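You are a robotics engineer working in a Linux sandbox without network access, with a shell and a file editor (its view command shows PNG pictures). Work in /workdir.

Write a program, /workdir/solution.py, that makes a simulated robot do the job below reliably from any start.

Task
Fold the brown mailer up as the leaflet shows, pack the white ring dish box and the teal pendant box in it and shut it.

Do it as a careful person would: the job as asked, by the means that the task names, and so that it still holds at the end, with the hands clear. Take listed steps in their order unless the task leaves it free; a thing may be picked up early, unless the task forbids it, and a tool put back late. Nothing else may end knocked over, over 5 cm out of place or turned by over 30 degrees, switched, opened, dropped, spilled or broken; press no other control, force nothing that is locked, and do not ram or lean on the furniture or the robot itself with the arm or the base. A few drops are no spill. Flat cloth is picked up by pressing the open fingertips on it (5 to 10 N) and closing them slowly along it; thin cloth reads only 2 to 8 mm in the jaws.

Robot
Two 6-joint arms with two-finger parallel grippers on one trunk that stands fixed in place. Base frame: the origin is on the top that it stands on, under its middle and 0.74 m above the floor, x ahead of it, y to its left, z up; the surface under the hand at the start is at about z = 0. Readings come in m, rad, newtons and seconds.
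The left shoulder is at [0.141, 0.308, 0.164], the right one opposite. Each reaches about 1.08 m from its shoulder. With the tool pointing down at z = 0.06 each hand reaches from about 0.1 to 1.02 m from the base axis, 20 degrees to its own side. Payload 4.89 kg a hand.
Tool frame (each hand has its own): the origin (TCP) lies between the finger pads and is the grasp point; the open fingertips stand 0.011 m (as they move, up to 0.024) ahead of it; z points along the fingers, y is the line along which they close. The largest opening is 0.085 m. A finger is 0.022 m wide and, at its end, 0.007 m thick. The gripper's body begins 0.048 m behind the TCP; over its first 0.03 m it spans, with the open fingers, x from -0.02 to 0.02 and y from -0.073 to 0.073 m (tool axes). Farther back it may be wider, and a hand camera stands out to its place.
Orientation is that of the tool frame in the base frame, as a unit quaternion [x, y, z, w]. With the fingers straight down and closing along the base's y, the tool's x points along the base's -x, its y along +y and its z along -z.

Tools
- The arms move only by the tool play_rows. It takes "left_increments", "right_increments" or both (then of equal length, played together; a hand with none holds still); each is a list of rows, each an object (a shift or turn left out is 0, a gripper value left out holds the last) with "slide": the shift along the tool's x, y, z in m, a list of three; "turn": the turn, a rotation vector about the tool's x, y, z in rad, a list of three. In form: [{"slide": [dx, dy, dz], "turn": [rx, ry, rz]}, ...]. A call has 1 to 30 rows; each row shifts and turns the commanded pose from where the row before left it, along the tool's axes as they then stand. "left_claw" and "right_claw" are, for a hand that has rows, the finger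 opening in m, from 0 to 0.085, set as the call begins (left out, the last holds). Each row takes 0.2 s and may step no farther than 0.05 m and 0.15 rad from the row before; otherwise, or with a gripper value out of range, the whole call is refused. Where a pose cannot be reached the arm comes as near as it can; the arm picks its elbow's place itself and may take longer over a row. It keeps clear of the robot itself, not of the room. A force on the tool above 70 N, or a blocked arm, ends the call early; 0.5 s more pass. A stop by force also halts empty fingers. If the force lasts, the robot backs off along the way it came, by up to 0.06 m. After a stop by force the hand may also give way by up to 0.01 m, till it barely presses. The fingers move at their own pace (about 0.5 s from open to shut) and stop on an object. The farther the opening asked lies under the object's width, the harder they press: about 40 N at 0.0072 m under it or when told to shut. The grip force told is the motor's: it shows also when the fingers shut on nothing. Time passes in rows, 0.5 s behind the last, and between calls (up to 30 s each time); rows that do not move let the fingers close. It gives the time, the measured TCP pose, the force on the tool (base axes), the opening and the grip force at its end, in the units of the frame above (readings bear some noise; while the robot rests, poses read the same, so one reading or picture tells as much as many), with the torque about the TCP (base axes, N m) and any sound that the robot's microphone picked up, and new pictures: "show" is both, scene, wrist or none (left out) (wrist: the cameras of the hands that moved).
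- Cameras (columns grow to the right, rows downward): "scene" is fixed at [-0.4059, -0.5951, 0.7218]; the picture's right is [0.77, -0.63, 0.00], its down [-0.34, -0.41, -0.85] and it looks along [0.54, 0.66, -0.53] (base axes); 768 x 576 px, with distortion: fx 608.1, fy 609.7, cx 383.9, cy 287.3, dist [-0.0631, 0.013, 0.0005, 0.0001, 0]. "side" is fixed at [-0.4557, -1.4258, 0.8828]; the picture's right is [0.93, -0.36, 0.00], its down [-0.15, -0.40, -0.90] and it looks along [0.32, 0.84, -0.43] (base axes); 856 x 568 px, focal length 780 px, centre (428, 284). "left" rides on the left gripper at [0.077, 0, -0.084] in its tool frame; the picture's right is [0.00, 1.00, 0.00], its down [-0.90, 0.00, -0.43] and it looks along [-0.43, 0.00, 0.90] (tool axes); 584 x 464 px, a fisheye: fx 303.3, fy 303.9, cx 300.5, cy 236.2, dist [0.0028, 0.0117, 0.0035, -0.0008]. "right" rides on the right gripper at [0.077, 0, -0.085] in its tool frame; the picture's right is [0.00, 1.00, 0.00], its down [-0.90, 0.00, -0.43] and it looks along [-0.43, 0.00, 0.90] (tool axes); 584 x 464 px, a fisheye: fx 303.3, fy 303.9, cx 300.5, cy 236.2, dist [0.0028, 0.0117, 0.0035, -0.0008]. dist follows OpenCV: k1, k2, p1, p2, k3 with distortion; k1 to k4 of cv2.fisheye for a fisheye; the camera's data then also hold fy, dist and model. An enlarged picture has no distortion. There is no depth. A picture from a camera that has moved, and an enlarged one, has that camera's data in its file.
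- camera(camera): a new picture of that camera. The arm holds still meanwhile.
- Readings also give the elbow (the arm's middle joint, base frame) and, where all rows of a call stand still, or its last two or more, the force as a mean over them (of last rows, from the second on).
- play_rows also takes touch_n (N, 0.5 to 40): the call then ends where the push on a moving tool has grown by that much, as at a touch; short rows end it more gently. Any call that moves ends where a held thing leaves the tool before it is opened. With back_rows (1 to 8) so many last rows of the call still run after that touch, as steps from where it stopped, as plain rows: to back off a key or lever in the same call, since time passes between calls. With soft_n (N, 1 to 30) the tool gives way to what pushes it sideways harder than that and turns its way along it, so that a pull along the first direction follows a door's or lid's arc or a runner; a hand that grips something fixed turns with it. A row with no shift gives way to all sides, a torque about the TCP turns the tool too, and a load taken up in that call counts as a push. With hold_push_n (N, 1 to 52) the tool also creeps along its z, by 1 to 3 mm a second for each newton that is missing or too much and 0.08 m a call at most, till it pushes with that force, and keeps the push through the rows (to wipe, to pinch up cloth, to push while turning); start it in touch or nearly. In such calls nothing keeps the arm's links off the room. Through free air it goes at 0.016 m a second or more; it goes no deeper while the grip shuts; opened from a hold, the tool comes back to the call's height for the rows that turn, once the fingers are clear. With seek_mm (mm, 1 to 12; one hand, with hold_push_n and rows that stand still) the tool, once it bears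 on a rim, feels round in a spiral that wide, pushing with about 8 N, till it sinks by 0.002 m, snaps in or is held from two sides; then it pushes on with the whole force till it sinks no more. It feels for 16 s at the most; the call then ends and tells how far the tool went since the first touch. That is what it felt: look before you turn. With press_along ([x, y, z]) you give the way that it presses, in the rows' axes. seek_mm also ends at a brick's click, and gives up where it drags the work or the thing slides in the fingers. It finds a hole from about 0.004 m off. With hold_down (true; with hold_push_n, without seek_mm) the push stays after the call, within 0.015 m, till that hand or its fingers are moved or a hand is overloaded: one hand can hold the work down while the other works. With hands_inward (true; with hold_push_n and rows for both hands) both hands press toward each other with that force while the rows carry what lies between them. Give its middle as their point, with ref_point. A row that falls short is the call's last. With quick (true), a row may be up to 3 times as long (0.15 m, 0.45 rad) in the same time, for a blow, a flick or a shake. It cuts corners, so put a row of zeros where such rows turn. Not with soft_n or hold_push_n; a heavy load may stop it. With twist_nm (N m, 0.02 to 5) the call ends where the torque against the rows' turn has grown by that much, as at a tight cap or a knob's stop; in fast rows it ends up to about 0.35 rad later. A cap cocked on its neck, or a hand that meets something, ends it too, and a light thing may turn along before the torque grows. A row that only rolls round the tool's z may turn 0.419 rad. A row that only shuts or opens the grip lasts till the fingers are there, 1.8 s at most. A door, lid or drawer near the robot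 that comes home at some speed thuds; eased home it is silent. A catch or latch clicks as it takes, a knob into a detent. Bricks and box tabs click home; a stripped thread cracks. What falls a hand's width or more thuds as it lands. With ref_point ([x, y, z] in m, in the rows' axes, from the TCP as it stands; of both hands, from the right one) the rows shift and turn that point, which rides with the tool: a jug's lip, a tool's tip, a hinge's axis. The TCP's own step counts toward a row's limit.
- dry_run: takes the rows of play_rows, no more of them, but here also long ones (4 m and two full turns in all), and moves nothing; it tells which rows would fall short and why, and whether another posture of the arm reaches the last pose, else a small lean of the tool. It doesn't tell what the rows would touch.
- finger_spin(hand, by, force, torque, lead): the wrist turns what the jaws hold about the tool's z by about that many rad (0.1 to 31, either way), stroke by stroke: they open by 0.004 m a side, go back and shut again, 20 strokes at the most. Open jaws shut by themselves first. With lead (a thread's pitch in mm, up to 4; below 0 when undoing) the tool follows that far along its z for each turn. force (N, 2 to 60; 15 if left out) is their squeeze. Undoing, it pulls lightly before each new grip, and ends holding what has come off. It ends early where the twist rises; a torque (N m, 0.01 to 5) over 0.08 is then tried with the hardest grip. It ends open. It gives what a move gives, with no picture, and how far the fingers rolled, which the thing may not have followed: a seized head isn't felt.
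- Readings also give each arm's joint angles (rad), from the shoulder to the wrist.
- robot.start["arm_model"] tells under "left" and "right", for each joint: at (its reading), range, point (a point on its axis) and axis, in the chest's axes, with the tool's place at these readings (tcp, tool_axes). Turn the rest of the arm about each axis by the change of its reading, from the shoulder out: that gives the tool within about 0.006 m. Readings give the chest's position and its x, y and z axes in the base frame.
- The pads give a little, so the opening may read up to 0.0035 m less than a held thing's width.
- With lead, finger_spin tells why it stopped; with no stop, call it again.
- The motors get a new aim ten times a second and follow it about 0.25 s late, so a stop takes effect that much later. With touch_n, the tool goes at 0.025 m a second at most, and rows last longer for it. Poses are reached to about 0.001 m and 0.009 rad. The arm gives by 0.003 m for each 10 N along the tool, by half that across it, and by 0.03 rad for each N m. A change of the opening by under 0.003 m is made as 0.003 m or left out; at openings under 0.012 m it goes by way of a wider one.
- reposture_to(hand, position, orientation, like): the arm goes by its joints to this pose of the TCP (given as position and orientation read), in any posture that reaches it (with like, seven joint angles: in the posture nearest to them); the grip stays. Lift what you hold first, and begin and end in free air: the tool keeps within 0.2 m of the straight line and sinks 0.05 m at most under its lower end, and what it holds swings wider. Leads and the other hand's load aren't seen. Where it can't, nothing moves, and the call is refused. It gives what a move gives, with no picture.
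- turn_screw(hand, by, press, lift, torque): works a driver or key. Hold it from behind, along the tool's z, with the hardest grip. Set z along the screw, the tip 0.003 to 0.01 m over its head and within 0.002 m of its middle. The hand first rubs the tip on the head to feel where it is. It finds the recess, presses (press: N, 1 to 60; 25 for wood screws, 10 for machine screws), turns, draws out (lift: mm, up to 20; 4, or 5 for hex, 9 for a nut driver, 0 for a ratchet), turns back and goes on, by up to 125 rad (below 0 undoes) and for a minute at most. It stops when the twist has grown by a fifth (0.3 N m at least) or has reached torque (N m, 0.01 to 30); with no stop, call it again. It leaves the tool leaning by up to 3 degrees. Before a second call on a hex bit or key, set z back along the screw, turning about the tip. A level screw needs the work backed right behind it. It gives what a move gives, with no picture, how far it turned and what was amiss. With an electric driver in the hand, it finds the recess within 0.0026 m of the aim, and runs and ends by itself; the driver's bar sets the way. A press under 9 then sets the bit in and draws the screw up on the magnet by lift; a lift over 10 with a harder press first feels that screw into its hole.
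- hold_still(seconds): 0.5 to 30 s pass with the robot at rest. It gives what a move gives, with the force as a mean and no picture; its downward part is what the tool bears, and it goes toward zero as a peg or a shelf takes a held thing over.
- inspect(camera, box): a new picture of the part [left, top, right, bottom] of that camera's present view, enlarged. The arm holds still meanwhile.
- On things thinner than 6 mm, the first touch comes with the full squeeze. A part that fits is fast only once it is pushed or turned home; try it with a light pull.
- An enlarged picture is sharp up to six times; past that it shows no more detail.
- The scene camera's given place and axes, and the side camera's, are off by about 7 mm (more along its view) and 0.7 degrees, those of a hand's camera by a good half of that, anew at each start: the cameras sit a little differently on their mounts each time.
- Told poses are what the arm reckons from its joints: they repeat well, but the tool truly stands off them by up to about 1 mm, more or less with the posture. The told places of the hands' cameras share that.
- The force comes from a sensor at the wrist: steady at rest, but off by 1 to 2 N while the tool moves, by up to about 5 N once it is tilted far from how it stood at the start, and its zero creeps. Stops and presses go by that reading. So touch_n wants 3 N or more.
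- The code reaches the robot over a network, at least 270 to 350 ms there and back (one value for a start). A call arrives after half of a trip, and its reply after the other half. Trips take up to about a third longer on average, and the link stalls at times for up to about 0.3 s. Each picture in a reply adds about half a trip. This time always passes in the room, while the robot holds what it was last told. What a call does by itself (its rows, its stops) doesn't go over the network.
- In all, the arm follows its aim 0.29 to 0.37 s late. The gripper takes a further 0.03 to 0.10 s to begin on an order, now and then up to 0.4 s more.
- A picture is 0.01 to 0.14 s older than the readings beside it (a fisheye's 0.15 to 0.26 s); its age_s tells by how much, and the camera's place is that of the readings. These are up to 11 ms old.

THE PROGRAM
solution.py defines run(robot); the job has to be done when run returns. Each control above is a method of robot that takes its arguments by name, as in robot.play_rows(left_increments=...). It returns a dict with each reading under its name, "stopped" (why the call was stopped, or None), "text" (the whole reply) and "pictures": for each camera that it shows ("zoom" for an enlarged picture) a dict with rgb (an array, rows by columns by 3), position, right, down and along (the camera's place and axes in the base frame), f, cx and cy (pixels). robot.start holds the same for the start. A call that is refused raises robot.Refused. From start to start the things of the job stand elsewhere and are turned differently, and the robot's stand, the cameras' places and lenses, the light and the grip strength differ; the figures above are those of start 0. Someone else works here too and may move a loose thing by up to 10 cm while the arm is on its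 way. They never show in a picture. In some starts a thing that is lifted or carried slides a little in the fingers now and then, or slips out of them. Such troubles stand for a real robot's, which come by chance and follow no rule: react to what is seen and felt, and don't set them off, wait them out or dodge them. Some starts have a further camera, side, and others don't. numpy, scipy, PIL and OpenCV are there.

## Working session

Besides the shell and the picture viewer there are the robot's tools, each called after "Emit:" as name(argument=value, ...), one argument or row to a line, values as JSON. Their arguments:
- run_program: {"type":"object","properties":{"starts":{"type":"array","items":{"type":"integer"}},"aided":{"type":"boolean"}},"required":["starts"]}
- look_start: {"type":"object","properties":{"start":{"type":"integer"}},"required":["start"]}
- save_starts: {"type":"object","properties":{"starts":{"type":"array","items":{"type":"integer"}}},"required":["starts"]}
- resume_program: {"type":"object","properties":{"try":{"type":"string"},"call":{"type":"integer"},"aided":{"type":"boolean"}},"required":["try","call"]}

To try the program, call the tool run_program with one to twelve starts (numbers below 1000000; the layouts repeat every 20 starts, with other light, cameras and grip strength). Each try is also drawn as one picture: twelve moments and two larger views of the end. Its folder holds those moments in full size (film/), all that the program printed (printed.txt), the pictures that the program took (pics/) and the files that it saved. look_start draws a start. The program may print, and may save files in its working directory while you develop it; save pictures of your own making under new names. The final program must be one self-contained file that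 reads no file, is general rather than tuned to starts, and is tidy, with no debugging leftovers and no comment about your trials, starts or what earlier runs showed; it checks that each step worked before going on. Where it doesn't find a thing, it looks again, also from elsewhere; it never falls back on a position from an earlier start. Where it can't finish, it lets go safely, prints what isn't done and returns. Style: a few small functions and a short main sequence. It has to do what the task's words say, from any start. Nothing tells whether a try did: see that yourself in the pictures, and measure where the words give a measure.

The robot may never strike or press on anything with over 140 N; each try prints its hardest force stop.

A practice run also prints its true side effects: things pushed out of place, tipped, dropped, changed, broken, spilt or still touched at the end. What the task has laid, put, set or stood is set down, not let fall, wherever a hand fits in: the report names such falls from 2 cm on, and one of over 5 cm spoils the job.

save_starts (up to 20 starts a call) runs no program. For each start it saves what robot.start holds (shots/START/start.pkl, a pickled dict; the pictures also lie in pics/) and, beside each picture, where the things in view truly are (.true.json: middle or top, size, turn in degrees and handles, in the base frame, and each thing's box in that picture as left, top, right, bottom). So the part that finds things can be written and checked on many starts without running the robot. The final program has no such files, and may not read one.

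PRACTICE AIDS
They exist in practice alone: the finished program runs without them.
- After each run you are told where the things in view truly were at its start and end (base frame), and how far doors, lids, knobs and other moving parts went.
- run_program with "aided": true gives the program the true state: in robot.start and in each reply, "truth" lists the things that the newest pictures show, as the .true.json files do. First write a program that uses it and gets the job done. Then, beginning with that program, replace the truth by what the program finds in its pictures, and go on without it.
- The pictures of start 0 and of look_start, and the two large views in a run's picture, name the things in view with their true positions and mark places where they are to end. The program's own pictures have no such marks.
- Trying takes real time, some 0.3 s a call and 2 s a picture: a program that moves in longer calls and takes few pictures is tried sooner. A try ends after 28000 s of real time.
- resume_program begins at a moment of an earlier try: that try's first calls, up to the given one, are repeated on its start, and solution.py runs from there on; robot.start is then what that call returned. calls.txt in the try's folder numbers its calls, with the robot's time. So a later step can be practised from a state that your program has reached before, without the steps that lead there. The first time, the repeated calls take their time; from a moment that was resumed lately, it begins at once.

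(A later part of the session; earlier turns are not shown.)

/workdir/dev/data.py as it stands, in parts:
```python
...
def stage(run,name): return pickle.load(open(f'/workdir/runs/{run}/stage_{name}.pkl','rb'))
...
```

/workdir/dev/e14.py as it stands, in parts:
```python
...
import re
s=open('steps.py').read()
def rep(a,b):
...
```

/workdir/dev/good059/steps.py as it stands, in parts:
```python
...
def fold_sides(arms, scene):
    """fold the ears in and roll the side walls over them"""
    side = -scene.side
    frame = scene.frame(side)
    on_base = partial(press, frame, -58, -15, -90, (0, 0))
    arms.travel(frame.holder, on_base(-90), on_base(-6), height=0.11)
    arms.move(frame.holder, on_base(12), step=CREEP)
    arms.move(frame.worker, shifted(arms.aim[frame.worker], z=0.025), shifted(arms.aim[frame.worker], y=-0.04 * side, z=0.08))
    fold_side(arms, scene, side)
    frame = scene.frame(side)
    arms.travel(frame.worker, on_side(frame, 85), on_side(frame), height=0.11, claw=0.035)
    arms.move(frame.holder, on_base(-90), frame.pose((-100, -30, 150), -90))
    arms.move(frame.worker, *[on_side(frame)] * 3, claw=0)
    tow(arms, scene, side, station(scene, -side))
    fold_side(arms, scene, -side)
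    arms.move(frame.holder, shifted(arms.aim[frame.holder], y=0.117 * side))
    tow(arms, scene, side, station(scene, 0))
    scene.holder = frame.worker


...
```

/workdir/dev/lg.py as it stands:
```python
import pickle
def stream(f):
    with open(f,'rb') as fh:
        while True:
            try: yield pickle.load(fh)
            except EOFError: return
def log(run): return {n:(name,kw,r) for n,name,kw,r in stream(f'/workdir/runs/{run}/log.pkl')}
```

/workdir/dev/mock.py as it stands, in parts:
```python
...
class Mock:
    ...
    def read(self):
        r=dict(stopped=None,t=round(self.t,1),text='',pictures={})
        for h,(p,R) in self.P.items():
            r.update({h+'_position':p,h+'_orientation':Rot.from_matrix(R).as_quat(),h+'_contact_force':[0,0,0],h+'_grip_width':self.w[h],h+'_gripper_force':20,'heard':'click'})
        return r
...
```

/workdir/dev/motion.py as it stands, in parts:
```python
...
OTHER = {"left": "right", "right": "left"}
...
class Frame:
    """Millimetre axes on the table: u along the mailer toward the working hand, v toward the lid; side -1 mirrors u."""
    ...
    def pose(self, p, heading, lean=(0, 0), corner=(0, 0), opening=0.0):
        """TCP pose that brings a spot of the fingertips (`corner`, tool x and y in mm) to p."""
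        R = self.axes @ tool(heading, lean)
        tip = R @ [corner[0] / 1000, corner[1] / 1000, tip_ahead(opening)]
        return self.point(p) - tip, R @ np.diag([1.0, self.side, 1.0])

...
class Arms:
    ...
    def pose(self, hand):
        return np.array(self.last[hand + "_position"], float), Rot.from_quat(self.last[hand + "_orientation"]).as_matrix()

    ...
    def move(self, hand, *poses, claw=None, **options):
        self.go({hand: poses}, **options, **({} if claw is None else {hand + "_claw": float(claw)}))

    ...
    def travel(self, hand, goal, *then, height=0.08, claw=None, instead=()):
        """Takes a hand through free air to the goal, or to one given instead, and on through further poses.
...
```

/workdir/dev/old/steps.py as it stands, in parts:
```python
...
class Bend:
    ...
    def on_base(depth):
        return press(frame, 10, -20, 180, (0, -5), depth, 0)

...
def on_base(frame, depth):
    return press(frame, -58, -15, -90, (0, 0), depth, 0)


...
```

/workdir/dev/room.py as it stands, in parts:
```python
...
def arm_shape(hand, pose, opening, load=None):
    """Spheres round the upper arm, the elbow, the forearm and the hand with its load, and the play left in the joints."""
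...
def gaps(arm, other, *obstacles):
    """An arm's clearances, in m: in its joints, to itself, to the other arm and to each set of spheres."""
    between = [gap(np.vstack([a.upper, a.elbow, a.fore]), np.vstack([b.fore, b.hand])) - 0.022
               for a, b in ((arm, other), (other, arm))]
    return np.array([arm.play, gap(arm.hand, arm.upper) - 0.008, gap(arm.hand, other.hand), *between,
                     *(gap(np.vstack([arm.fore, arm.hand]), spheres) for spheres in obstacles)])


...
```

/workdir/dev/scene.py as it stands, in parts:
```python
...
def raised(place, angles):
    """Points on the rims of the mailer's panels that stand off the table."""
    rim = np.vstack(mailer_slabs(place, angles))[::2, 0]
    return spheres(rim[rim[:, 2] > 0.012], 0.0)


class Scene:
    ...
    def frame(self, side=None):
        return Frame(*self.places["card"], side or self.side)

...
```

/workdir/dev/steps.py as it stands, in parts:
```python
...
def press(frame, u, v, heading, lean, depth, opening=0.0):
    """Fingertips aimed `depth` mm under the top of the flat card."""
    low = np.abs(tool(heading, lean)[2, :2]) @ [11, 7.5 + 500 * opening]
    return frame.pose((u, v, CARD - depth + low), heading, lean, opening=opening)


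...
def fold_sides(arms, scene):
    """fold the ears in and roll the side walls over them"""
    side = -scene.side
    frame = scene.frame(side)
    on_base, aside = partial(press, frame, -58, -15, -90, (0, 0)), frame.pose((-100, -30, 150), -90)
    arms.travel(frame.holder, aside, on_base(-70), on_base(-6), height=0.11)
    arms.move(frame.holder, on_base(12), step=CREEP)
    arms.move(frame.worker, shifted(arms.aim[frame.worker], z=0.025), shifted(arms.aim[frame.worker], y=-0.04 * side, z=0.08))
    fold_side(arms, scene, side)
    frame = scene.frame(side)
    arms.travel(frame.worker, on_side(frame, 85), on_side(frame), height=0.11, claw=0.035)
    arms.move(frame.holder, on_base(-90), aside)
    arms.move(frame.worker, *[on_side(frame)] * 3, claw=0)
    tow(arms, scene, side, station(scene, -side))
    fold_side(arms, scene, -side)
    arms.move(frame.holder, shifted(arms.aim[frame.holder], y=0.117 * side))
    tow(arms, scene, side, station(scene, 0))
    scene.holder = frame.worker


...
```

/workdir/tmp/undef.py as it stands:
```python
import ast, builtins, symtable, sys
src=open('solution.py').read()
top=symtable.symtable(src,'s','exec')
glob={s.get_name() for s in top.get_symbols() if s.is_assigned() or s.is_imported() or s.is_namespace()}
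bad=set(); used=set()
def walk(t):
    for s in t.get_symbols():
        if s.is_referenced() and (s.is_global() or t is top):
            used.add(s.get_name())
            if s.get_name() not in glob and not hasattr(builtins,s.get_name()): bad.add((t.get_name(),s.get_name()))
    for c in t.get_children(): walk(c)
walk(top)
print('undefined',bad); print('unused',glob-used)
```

```bash
cd /workdir/dev && cat > w13.py <<'E'
from data import *
for run in ('050_start118','051_start117','050_start100'):
    st=stage(run,'fold_sides'); sc=st['scene']; h='right' if sc['side']>0 else 'left'
    fr=Frame(*sc['places']['card'],-sc['side']); ob=raised(sc['places']['card'],sc['angles']); other=arm_shape(OTHER[h],st['aim'][OTHER[h]],.085)
    print(run)
    for ps in ([(-58,-15,95)],[(-100,-30,150)],[(-100,-30,150),(-65,-30,70)],[(-90,-35,130)],[(-80,-35,110)],[(-85,-40,130)],[(-90,-45,150)]):
        W=[st['aim'][h],*[fr.pose(p,-90) for p in ps],press(fr,-58,-15,-90,(0,0),-6)]
        way=[(x[0]+t*(y[0]-x[0]),x[1]@Rot.from_rotvec(t*Rot.from_matrix(x[1].T@y[1]).as_rotvec()).as_matrix()) for x,y in zip(W,W[1:]) for t in np.linspace(0,1,12)]
        G=1000*np.array([gaps(arm_shape(h,q,0),other,st['obstacles']['fixed'],ob) for q in way])
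        print('  ',ps,G.min(0).round()[[0,1,5,6]],G[:,-1].round().astype(int).tolist())
E
OMP_NUM_THREADS=1 python w13.py
```

```text
050_start118
   [(-58, -15, 95)] [ 30.  63. 135.   5.] [84, 71, 59, 47, 34, 23, 17, 18, 22, 16, 6, 6, 6, 5, 7, 10, 12, 14, 16, 17, 17, 19, 21, 21]
   [(-100, -30, 150)] [ 25.  52. 135.  16.] [84, 77, 71, 65, 59, 53, 49, 47, 47, 49, 53, 59, 59, 51, 40, 31, 23, 18, 16, 16, 18, 20, 21, 21]
   [(-100, -30, 150), (-65, -30, 70)] [ 25.  57. 135.  21.] [84, 77, 71, 65, 59, 53, 49, 47, 47, 49, 53, 59, 59, 55, 49, 43, 38, 33, 29, 25, 23, 22, 22, 23, 23, 23, 22, 23, 24, 24, 24, 23, 23, 23, 22, 21]
   [(-90, -35, 130)] [ 25.  53. 135.  19.] [84, 75, 68, 61, 52, 46, 41, 40, 42, 47, 51, 47, 47, 39, 32, 25, 21, 19, 19, 20, 21, 21, 22, 21]
   [(-80, -35, 110)] [ 27.  50. 135.  21.] [84, 73, 64, 55, 45, 38, 34, 34, 39, 42, 36, 34, 34, 29, 24, 22, 21, 21, 21, 22, 22, 22, 22, 21]
   [(-85, -40, 130)] [ 25.  55. 135.  21.] [84, 75, 68, 60, 52, 46, 42, 42, 45, 51, 52, 49, 49, 41, 33, 28, 23, 21, 21, 21, 22, 22, 22, 21]
   [(-90, -45, 150)] [ 23.  56. 135.  21.] [84, 77, 71, 64, 58, 54, 52, 52, 55, 59, 65, 66, 66, 55, 45, 36, 29, 24, 22, 22, 22, 22, 23, 21]
051_start117
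   [(-58, -15, 95)] [27. 62. 53.  5.] [85, 72, 59, 47, 33, 22, 16, 16, 21, 16, 7, 6, 6, 5, 6, 9, 12, 14, 16, 18, 18, 19, 21, 21]
   [(-100, -30, 150)] [27. 47. 25. 16.] [85, 78, 71, 64, 58, 53, 49, 46, 46, 49, 53, 59, 59, 51, 41, 31, 23, 18, 16, 16, 18, 20, 21, 21]
   [(-100, -30, 150), (-65, -30, 70)] [27. 52. 25. 21.] [85, 78, 71, 64, 58, 53, 49, 46, 46, 49, 53, 59, 59, 56, 50, 44, 38, 33, 29, 25, 23, 22, 22, 23, 23, 21, 21, 21, 22, 24, 22, 22, 22, 22, 22, 21]
   [(-90, -35, 130)] [27. 48. 28. 19.] [85, 76, 68, 60, 52, 45, 41, 40, 42, 47, 52, 48, 48, 39, 32, 25, 21, 19, 19, 20, 21, 21, 22, 21]
   [(-80, -35, 110)] [27. 48. 34. 21.] [85, 74, 64, 55, 45, 37, 33, 33, 38, 42, 36, 34, 34, 29, 24, 22, 21, 21, 21, 22, 22, 22, 22, 21]
   [(-85, -40, 130)] [27. 51. 27. 21.] [85, 76, 68, 59, 52, 45, 42, 41, 45, 50, 52, 49, 49, 41, 34, 28, 23, 21, 21, 21, 22, 22, 23, 21]
   [(-90, -45, 150)] [26. 50. 20. 21.] [85, 78, 70, 63, 57, 54, 51, 51, 54, 59, 65, 67, 67, 56, 46, 36, 29, 24, 22, 21, 22, 23, 23, 21]
050_start100
   [(-58, -15, 95)] [ 22.  55. 135.   8.] [83, 70, 58, 46, 33, 22, 17, 19, 23, 16, 8, 8, 8, 8, 10, 12, 15, 17, 19, 20, 20, 22, 22, 22]
   [(-100, -30, 150)] [ 17.  41. 135.  18.] [83, 76, 70, 64, 58, 53, 49, 47, 48, 51, 55, 61, 61, 52, 41, 32, 25, 20, 18, 19, 21, 23, 22, 22]
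   [(-100, -30, 150), (-65, -30, 70)] [ 17.  47. 134.  22.] [83, 76, 70, 64, 58, 53, 49, 47, 48, 51, 55, 61, 61, 56, 50, 44, 39, 34, 30, 27, 25, 24, 25, 24, 24, 23, 22, 22, 23, 25, 24, 23, 23, 24, 23, 22]
   [(-90, -35, 130)] [ 18.  43. 135.  22.] [83, 74, 66, 59, 52, 45, 42, 41, 44, 49, 52, 49, 49, 40, 33, 27, 24, 22, 22, 22, 23, 24, 23, 22]
   [(-80, -35, 110)] [ 20.  42. 135.  22.] [83, 72, 62, 54, 44, 37, 34, 35, 40, 42, 37, 36, 36, 31, 27, 24, 23, 24, 24, 24, 25, 24, 23, 22]
   [(-85, -40, 130)] [ 18.  45. 135.  22.] [83, 74, 66, 59, 51, 45, 42, 43, 47, 53, 52, 50, 50, 42, 35, 30, 26, 24, 24, 24, 25, 24, 23, 22]
   [(-90, -45, 150)] [ 15.  45. 135.  22.] [83, 76, 69, 62, 57, 54, 52, 52, 56, 61, 67, 67, 67, 57, 47, 38, 31, 26, 24, 23, 24, 24, 24, 22]
```

```bash
cd /workdir/dev && python - <<'E'
def sub(f,a,b,n=1):
    s=open(f).read(); assert s.count(a)==n,(f,a,s.count(a)); open(f,'w').write(s.replace(a,b))
sub('steps.py','''    on_base, aside = partial(press, frame, -58, -15, -90, (0, 0)), frame.pose((-100, -30, 150), -90)
    arms.travel(frame.holder, aside, on_base(-70), on_base(-6), height=0.11)
''','''    on_base = partial(press, frame, -58, -15, -90, (0, 0))
    way_in = frame.pose((-100, -30, 150), -90), frame.pose((-65, -30, 70), -90), on_base(-6)
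    arms.travel(frame.holder, *way_in, height=0.11)
''')
sub('steps.py','''arms.move(frame.holder, on_base(-90), aside)''','''arms.move(frame.holder, *way_in[::-1])''')
E
cd .. && ./mk
```

```text
(no output)
```

Emit:
run_program(
  starts=[200,213,218,221],
  aided=true,
)

```text
start 200: the program ran to its end; ended at 721 s after 284 calls; force stops 0; side effects: none; picture: runs/060_start200/film.png
truly, at the start (base frame, m): brown mailer middle [0.001, 0.211, 0.002], turned -82.0 degrees; white ring dish box middle [0.228, -0.122, 0.01], turned 6.0 degrees; brown mailer inside top [0.005, 0.211, 0.003], turned -82.0 degrees; teal pendant box middle [0.301, -0.309, 0.009], turned -127.0 degrees; mailer leaflet middle [0.381, 0.18, 0.133], turned -90.0 degrees; brown mailer right lid wing middle [0.179, 0.135, 0.002], turned to 0.0 degrees (shut 90.0, open 0.0)
truly, at the end (base frame, m): brown mailer middle [0.216, -0.004, 0.002], turned -89.0 degrees; white ring dish box middle [0.213, -0.005, 0.013], turned -89.0 degrees; brown mailer inside top [0.22, -0.004, 0.003], turned -89.0 degrees; teal pendant box middle [0.215, -0.005, 0.032], turned 92.0 degrees; brown mailer left wall top middle [0.215, 0.081, 0.064], turned to 90.9 degrees (shut 90.0, open 0.0); brown mailer right wall top middle [0.218, -0.089, 0.063], turned to 92.2 degrees (shut 90.0, open 0.0); brown mailer lid middle [0.217, -0.004, 0.061], turned to 91.5 degrees (shut 90.0, open 0.0); brown mailer left lid wing middle [0.216, 0.069, 0.039], turned to 101.3 degrees (shut 90.0, open 0.0); brown mailer left outer wall middle [0.215, 0.085, 0.033], turned to 89.6 degrees (shut 90.0, open 0.0); brown mailer left inner wall middle [0.215, 0.078, 0.033], turned to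 88.4 degrees (shut 90.0, open 0.0); brown mailer left front ear middle [0.185, 0.081, 0.031], turned to 89.5 degrees (shut 90.0, open 0.0); brown mailer left back ear middle [0.244, 0.082, 0.031], turned to 89.5 degrees (shut 90.0, open 0.0); brown mailer right lid wing middle [0.219, -0.076, 0.039], turned to 100.8 degrees (shut 90.0, open 0.0); brown mailer right back ear middle [0.247, -0.088, 0.031], turned to 89.5 degrees (shut 90.0, open 0.0); brown mailer right outer wall middle [0.218, -0.092, 0.033], turned to 89.6 degrees (shut 90.0, open 0.0); brown mailer right inner wall middle [0.218, -0.085, 0.033], turned to 87.2 degrees (shut 90.0, open 0.0)
truly, parts that move: brown mailer right lid wing turns from 90 (shut) to 0 (open) degrees: 0 at the start, 0 to 172 on the way, 100.8 at the end; brown mailer tuck flap turns from 90 (shut) to 0 (open) degrees: -0 at the start, -10.7 to 106.5 on the way, 88.1 at the end; brown mailer lid turns from 90 (shut) to 0 (open) degrees: -0 at the start, -8 to 91.5 on the way, 91.5 at the end; brown mailer right back ear turns from 90 (shut) to 0 (open) degrees: 0 at the start, -19.1 to 157.1 on the way, 89.5 at the end; brown mailer back wall turns from 90 (shut) to 0 (open) degrees: -0 at the start, -0 to 144.6 on the way, 91 at the end; brown mailer left lid wing turns from 90 (shut) to 0 (open) degrees: 0 at the start, 0 to 172 on the way, 101.3 at the end; brown mailer right outer wall turns from 90 (shut) to 0 (open) degrees: -0 at the start, -0 to 90.4 on the way, 89.6 at the end; brown mailer right wall top turns from 90 (shut) to 0 (open) degrees: 0 at the start, 0 to 99.4 on the way, 92.2 at the end

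start 213: the program ran to its end; ended at 736 s after 284 calls; force stops 0; side effects: none; picture: runs/060_start213/film.png
truly, at the start (base frame, m): brown mailer middle [0.174, -0.248, 0.002], turned 63.0 degrees; white ring dish box middle [0.001, 0.235, 0.01], turned -6.0 degrees; brown mailer inside top [0.171, -0.246, 0.003], turned 63.0 degrees; teal pendant box middle [0.287, 0.221, 0.009], turned 100.0 degrees; brown mailer front wall middle [0.248, -0.286, 0.002], turned to 0.0 degrees (shut 90.0, open 0.0); brown mailer left front ear middle [0.198, -0.381, 0.002], turned to -0.0 degrees (shut 90.0, open 0.0); brown mailer right front ear middle [0.297, -0.189, 0.002], turned to -0.0 degrees (shut 90.0, open 0.0)
truly, at the end (base frame, m): brown mailer middle [0.227, -0.001, 0.002], turned -87.0 degrees; white ring dish box middle [0.225, -0.001, 0.013], turned 93.0 degrees; brown mailer inside top [0.231, -0.001, 0.003], turned -87.0 degrees; teal pendant box middle [0.225, 0.001, 0.032], turned -177.0 degrees; brown mailer right wall top middle [0.231, -0.086, 0.063], turned to 92.6 degrees (shut 90.0, open 0.0); brown mailer left wall top middle [0.222, 0.084, 0.064], turned to 90.4 degrees (shut 90.0, open 0.0); brown mailer lid middle [0.227, -0.001, 0.061], turned to 91.5 degrees (shut 90.0, open 0.0); brown mailer right lid wing middle [0.232, -0.075, 0.039], turned to 96.1 degrees (shut 90.0, open 0.0); brown mailer right outer wall middle [0.231, -0.089, 0.033], turned to 89.6 degrees (shut 90.0, open 0.0); brown mailer right inner wall middle [0.231, -0.082, 0.033], turned to 86.7 degrees (shut 90.0, open 0.0); brown mailer right front ear middle [0.201, -0.087, 0.031], turned to 89.5 degrees (shut 90.0, open 0.0);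 brown mailer right back ear middle [0.26, -0.084, 0.031], turned to 89.5 degrees (shut 90.0, open 0.0); brown mailer left lid wing middle [0.224, 0.072, 0.039], turned to 100.9 degrees (shut 90.0, open 0.0); brown mailer left back ear middle [0.251, 0.086, 0.031], turned to 89.5 degrees (shut 90.0, open 0.0); brown mailer left outer wall middle [0.222, 0.088, 0.033], turned to 89.6 degrees (shut 90.0, open 0.0); brown mailer left inner wall middle [0.222, 0.08, 0.033], turned to 89.0 degrees (shut 90.0, open 0.0)
truly, parts that move: brown mailer front wall turns from 90 (shut) to 0 (open) degrees: 0 at the start, 0 to 140.5 on the way, 89.3 at the end; brown mailer left front ear turns from 90 (shut) to 0 (open) degrees: -0 at the start, -8.7 to 154.1 on the way, 89.5 at the end; brown mailer right front ear turns from 90 (shut) to 0 (open) degrees: -0 at the start, -12.2 to 153.1 on the way, 89.5 at the end; brown mailer right inner wall turns from 90 (shut) to 0 (open) degrees: 0 at the start, 0 to 111.2 on the way, 86.7 at the end; brown mailer right wall top turns from 90 (shut) to 0 (open) degrees: 0 at the start, 0 to 94.1 on the way, 92.6 at the end; brown mailer right lid wing turns from 90 (shut) to 0 (open) degrees: 0 at the start, 0 to 171.3 on the way, 96.1 at the end; brown mailer right back ear turns from 90 (shut) to 0 (open) degrees: 0 at the start, -14.8 to 155 on the way, 89.5 at the end; brown mailer right outer wall turns from 90 (shut) to 0 (open) degrees: -0 at the start, -17.5 to 90.4 on the way, 89.6 at the end

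start 218: the program ran to its end; ended at 778 s after 320 calls; force stops 0; side effects: none; picture: runs/060_start218/film.png
truly, at the start (base frame, m): brown mailer middle [0.039, 0.185, 0.002], turned -73.0 degrees; white ring dish box middle [0.287, -0.287, 0.01], turned -153.0 degrees; brown mailer inside top [0.043, 0.186, 0.003], turned -73.0 degrees; teal pendant box middle [0.277, -0.028, 0.009], turned -46.0 degrees; mailer leaflet middle [0.502, 0.249, 0.133], turned -77.0 degrees; brown mailer tuck flap middle [0.273, 0.256, 0.002], turned to -0.0 degrees (shut 90.0, open 0.0); brown mailer left lid wing middle [0.169, 0.329, 0.002], turned to 0.0 degrees (shut 90.0, open 0.0); brown mailer lid middle [0.198, 0.233, 0.002], turned to -0.0 degrees (shut 90.0, open 0.0); brown mailer right lid wing middle [0.227, 0.138, 0.002], turned to 0.0 degrees (shut 90.0, open 0.0)
truly, at the end (base frame, m): brown mailer middle [0.22, -0.003, 0.002], turned -88.0 degrees; white ring dish box middle [0.218, -0.004, 0.013], turned 92.0 degrees; brown mailer inside top [0.224, -0.003, 0.003], turned -88.0 degrees; teal pendant box middle [0.221, -0.006, 0.032], turned 92.0 degrees; brown mailer left wall top middle [0.217, 0.082, 0.064], turned to 89.4 degrees (shut 90.0, open 0.0); brown mailer right wall top middle [0.223, -0.088, 0.064], turned to 89.6 degrees (shut 90.0, open 0.0); brown mailer lid middle [0.22, -0.003, 0.061], turned to 91.5 degrees (shut 90.0, open 0.0); brown mailer left lid wing middle [0.219, 0.069, 0.039], turned to 101.1 degrees (shut 90.0, open 0.0); brown mailer left inner wall middle [0.217, 0.078, 0.033], turned to 89.9 degrees (shut 90.0, open 0.0); brown mailer left outer wall middle [0.217, 0.085, 0.033], turned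 to 89.6 degrees (shut 90.0, open 0.0); brown mailer left front ear middle [0.187, 0.081, 0.031], turned to 89.5 degrees (shut 90.0, open 0.0); brown mailer left back ear middle [0.246, 0.083, 0.031], turned to 89.5 degrees (shut 90.0, open 0.0); brown mailer right lid wing middle [0.224, -0.076, 0.039], turned to 100.7 degrees (shut 90.0, open 0.0); brown mailer right back ear middle [0.252, -0.087, 0.031], turned to 89.5 degrees (shut 90.0, open 0.0); brown mailer right outer wall middle [0.223, -0.092, 0.033], turned to 89.6 degrees (shut 90.0, open 0.0); brown mailer right inner wall middle [0.223, -0.085, 0.033], turned to 89.7 degrees (shut 90.0, open 0.0)
truly, parts that move: brown mailer tuck flap turns from 90 (shut) to 0 (open) degrees: -0 at the start, -10.3 to 107.1 on the way, 88.1 at the end; brown mailer left lid wing turns from 90 (shut) to 0 (open) degrees: 0 at the start, 0 to 172 on the way, 101.1 at the end; brown mailer lid turns from 90 (shut) to 0 (open) degrees: -0 at the start, -9.1 to 91.5 on the way, 91.5 at the end; brown mailer right lid wing turns from 90 (shut) to 0 (open) degrees: 0 at the start, 0 to 172 on the way, 100.7 at the end; brown mailer right back ear turns from 90 (shut) to 0 (open) degrees: 0 at the start, -13.7 to 159.3 on the way, 89.5 at the end; brown mailer back wall turns from 90 (shut) to 0 (open) degrees: -0 at the start, -0.1 to 142.7 on the way, 91 at the end; brown mailer right outer wall turns from 90 (shut) to 0 (open) degrees: -0 at the start, -0.2 to 90.4 on the way, 89.6 at the end; brown mailer right wall top turns from 90 (shut) to 0 (open) degrees: 0 at the start, 0 to 99.3 on the way, 89.6 at the end

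start 221: the program ran to its end; ended at 761 s after 305 calls; force stops 0; side effects: none; picture: runs/060_start221/film.png
truly, at the start (base frame, m): brown mailer middle [0.107, 0.17, 0.002], turned -126.0 degrees; white ring dish box middle [0.221, -0.137, 0.01], turned -73.0 degrees; brown mailer inside top [0.111, 0.168, 0.003], turned -126.0 degrees; teal pendant box middle [0.042, -0.185, 0.009], turned 106.0 degrees; mailer leaflet middle [0.462, 0.022, 0.133], turned -95.0 degrees; brown mailer tuck flap middle [0.304, 0.027, 0.002], turned to -0.0 degrees (shut 90.0, open 0.0); brown mailer left inner wall middle [0.218, 0.322, 0.002], turned to 0.0 degrees (shut 90.0, open 0.0); brown mailer left lid wing middle [0.3, 0.153, 0.002], turned to 0.0 degrees (shut 90.0, open 0.0); brown mailer lid middle [0.241, 0.073, 0.002], turned to -0.0 degrees (shut 90.0, open 0.0); brown mailer left wall top middle [0.198, 0.295, 0.002], turned to 0.0 degrees (shut 90.0, open 0.0); brown mailer left back ear middle [0.237, 0.209, 0.002], turned to 0.0 degrees (shut 90.0, open 0.0)
truly, at the end (base frame, m): brown mailer middle [0.223, -0.004, 0.002], turned -88.0 degrees; white ring dish box middle [0.22, -0.004, 0.013], turned 91.0 degrees; brown mailer inside top [0.227, -0.004, 0.003], turned -88.0 degrees; teal pendant box middle [0.224, -0.004, 0.032], turned 2.0 degrees; brown mailer left wall top middle [0.219, 0.081, 0.064], turned to 89.5 degrees (shut 90.0, open 0.0); brown mailer right wall top middle [0.226, -0.089, 0.063], turned to 91.4 degrees (shut 90.0, open 0.0); brown mailer lid middle [0.223, -0.004, 0.061], turned to 91.5 degrees (shut 90.0, open 0.0); brown mailer left lid wing middle [0.221, 0.069, 0.039], turned to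 100.3 degrees (shut 90.0, open 0.0); brown mailer left inner wall middle [0.22, 0.077, 0.033], turned to 89.8 degrees (shut 90.0, open 0.0); brown mailer left outer wall middle [0.219, 0.084, 0.033], turned to 89.6 degrees (shut 90.0, open 0.0); brown mailer left front ear middle [0.19, 0.08, 0.031], turned to 89.5 degrees (shut 90.0, open 0.0); brown mailer left back ear middle [0.248, 0.082, 0.031], turned to 89.5 degrees (shut 90.0, open 0.0); brown mailer right lid wing middle [0.227, -0.077, 0.039], turned to 100.9 degrees (shut 90.0, open 0.0); brown mailer right back ear middle [0.255, -0.088, 0.031], turned to 89.5 degrees (shut 90.0, open 0.0); brown mailer right outer wall middle [0.226, -0.093, 0.033], turned to 89.6 degrees (shut 90.0, open 0.0); brown mailer right inner wall middle [0.226, -0.085, 0.033], turned to 88.0 degrees (shut 90.0, open 0.0)
truly, parts that move: brown mailer tuck flap turns from 90 (shut) to 0 (open) degrees: -0 at the start, -10.3 to 108.8 on the way, 88.1 at the end; brown mailer left inner wall turns from 90 (shut) to 0 (open) degrees: 0 at the start, 0 to 109.8 on the way, 89.8 at the end; brown mailer left lid wing turns from 90 (shut) to 0 (open) degrees: 0 at the start, 0 to 172 on the way, 100.3 at the end; brown mailer lid turns from 90 (shut) to 0 (open) degrees: -0 at the start, -9.2 to 91.5 on the way, 91.5 at the end; brown mailer left wall top turns from 90 (shut) to 0 (open) degrees: 0 at the start, 0 to 94 on the way, 89.5 at the end; brown mailer left back ear turns from 90 (shut) to 0 (open) degrees: 0 at the start, -13.1 to 154.1 on the way, 89.5 at the end; brown mailer back wall turns from 90 (shut) to 0 (open) degrees: -0 at the start, -0.1 to 142.4 on the way, 91 at the end; brown mailer left outer wall turns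 from 90 (shut) to 0 (open) degrees: -0 at the start, -16.8 to 90.4 on the way, 89.6 at the end
```

```bash
cd /workdir/runs; for s in 200 213 218 221; do echo == $s; sed -n '/STAGE fold_walls/,$p' 060_start$s/notes.txt | grep "LOOK\|match card" | grep -v "pack_box\|fold_wings\|raise_side\|front_wall" | sed 's/LOOK //; s/:[0-9]* True//; s/\[.*\]//' | tr -s ' ' | tr '\n' ';'; echo; grep -A5 "STAGE fold_sides" 060_start$s/notes.txt | grep -o " B=[0-9.]*"; done; grep "FIND\|STAGE\|HOLDS" 060_start218/notes.txt | cut -c1-130
```

```text
== 200
 fold_back_wall B:86/86 L:-0/2 T:17/16 rbe:0/-8 lbe:0/-8; fold_side B:87/86 rbe:0/-8 lfe:-2/-1; fold_ear B:78/76 rbe:0/-8 lbe:90/89; fold_ear F:80/80 rbe:0/-8 lfe:90/90; square_wall F:84/84 rbe:0/-8; square_wall B:87/86 rbe:0/-8; lock_side L:-2/-1 rbe:0/-8 liw:90/88; fold_side B:89/88; fold_ear B:89/88 rbe:92/91; fold_ear F:88/88 rfe:90/89; lock_side L:-2/-1 riw:90/87; fold_wing L:-2/-2 rlw:102/101; match card 0.85; fold_wing L:-3/-1 llw:100/102; tuck_lid B:88/91 L:93/92 T:88/88;
== 213
 fold_back_wall B:84/85 L:1/1 T:17/15; fold_side B:85/84 rfe:-2/-1; fold_ear B:77/77 rbe:90/90; fold_ear F:80/80 rfe:88/89; square_wall F:84/84; square_wall B:86/85; lock_side L:-2/-1 riw:90/87; fold_side B:88/88 lfe:-2/-1; fold_ear B:88/88 lbe:94/91; fold_ear F:89/88 lfe:90/89; lock_side L:-1/-2 liw:90/89; fold_wing L:-2/-1 llw:104/102; fold_wing L:1/-0 rlw:104/96; tuck_lid B:87/91 L:93/92 T:88/88 rlw:104/96;
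== 218
 fold_back_wall B:83/84 L:2/1 T:16/16; fold_side B:84/84 lfe:0/-1; fold_ear B:76/75 lbe:90/90; fold_ear F:78/78 lfe:90/89; square_wall F:84/84; square_wall B:86/84; lock_side L:-3/-2 liw:90/89; fold_side B:89/88 rfe:-2/-1; fold_ear B:89/88 rbe:92/92; fold_ear F:88/88; lock_side L:-2/-1 riw:90/89; fold_wing L:-2/-2 rlw:102/101; fold_wing L:-1/-1 llw:102/102; tuck_lid B:88/91 L:93/92 T:88/88;
== 221
 fold_back_wall B:85/84 L:-1/1 T:17/16; fold_side B:85/83 lfe:0/-1; fold_ear B:76/75 lbe:90/89; fold_ear F:79/79 lfe:88/88; square_wall F:84/84; square_wall B:86/84; lock_side L:-3/-1 liw:90/90; fold_side B:89/88 rfe:-2/-1; fold_ear B:89/88 rbe:94/93; fold_ear F:88/88 rfe:88/88; lock_side L:-2/-2 riw:90/88; fold_wing L:-2/-1 rlw:100/101; fold_wing L:-2/-1 llw:102/101; tuck_lid B:88/91 L:92/92 T:88/88;
== STAGE survey 0
   FIND search:693 card True [  0.041   0.185 -73.271] (0.039, 0.185, 0.002, -73.0, 0)
   FIND search:693 white True [ 0.287 -0.288 26.723] (0.287, -0.287, 0.01, -153.0, 0)
   FIND search:693 teal True [ 0.278 -0.029 44.097] (0.277, -0.028, 0.009, -46.0, 0)
== STAGE clear_boxes 24
   FIND pick_up:831 white True [ 0.288 -0.288 26.649] (0.287, -0.287, 0.01, -153.0, 0)
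   FIND pick_up:831 white True [ 0.308 -0.323 22.861] (0.306, -0.323, 0.01, -157.0, 0)
   FIND pick_up:831 white True [ 0.307 -0.324 23.13 ] (0.306, -0.323, 0.01, -157.0, 0)
   FIND park_box:893 white True [ 0.364 -0.354 89.869] (0.363, -0.353, 0.01, -90.0, 0)
   FIND pick_up:831 teal True [  0.279  -0.028 134.121] (0.277, -0.028, 0.009, -46.0, 0)
   FIND park_box:893 teal True [ 0.485 -0.16  -0.145] (0.484, -0.161, 0.009, 0.0, 0)
== STAGE bring_blank 59
== STAGE fold_walls 138
== STAGE fold_sides 150
== STAGE fold_wings 245
== STAGE pack_boxes 264
   FIND pick_up:831 white True [ 0.364 -0.355 89.712] (0.363, -0.353, 0.01, -90.0, 0)
   HOLDS white True (0.216, -0.003, 0.013, 91.0, 0)
   FIND pick_up:831 teal True [ 0.485 -0.162 -0.314] (0.484, -0.161, 0.009, 0.0, 0)
   HOLDS teal True (0.22, -0.006, 0.032, 92.0, 0)
== STAGE shut_mailer 306
```

```bash
cd /workdir && ./mk -f && python tmp/undef.py && mkdir -p dev/good060 && cp dev/{motion,card,room,see,scene,steps}.py dev/good060/ && md5sum solution.py
```

```text
undefined set()
unused {'run', '_'}
f5f0ddd6df66ea2fc454adbf91f603fe  solution.py
```

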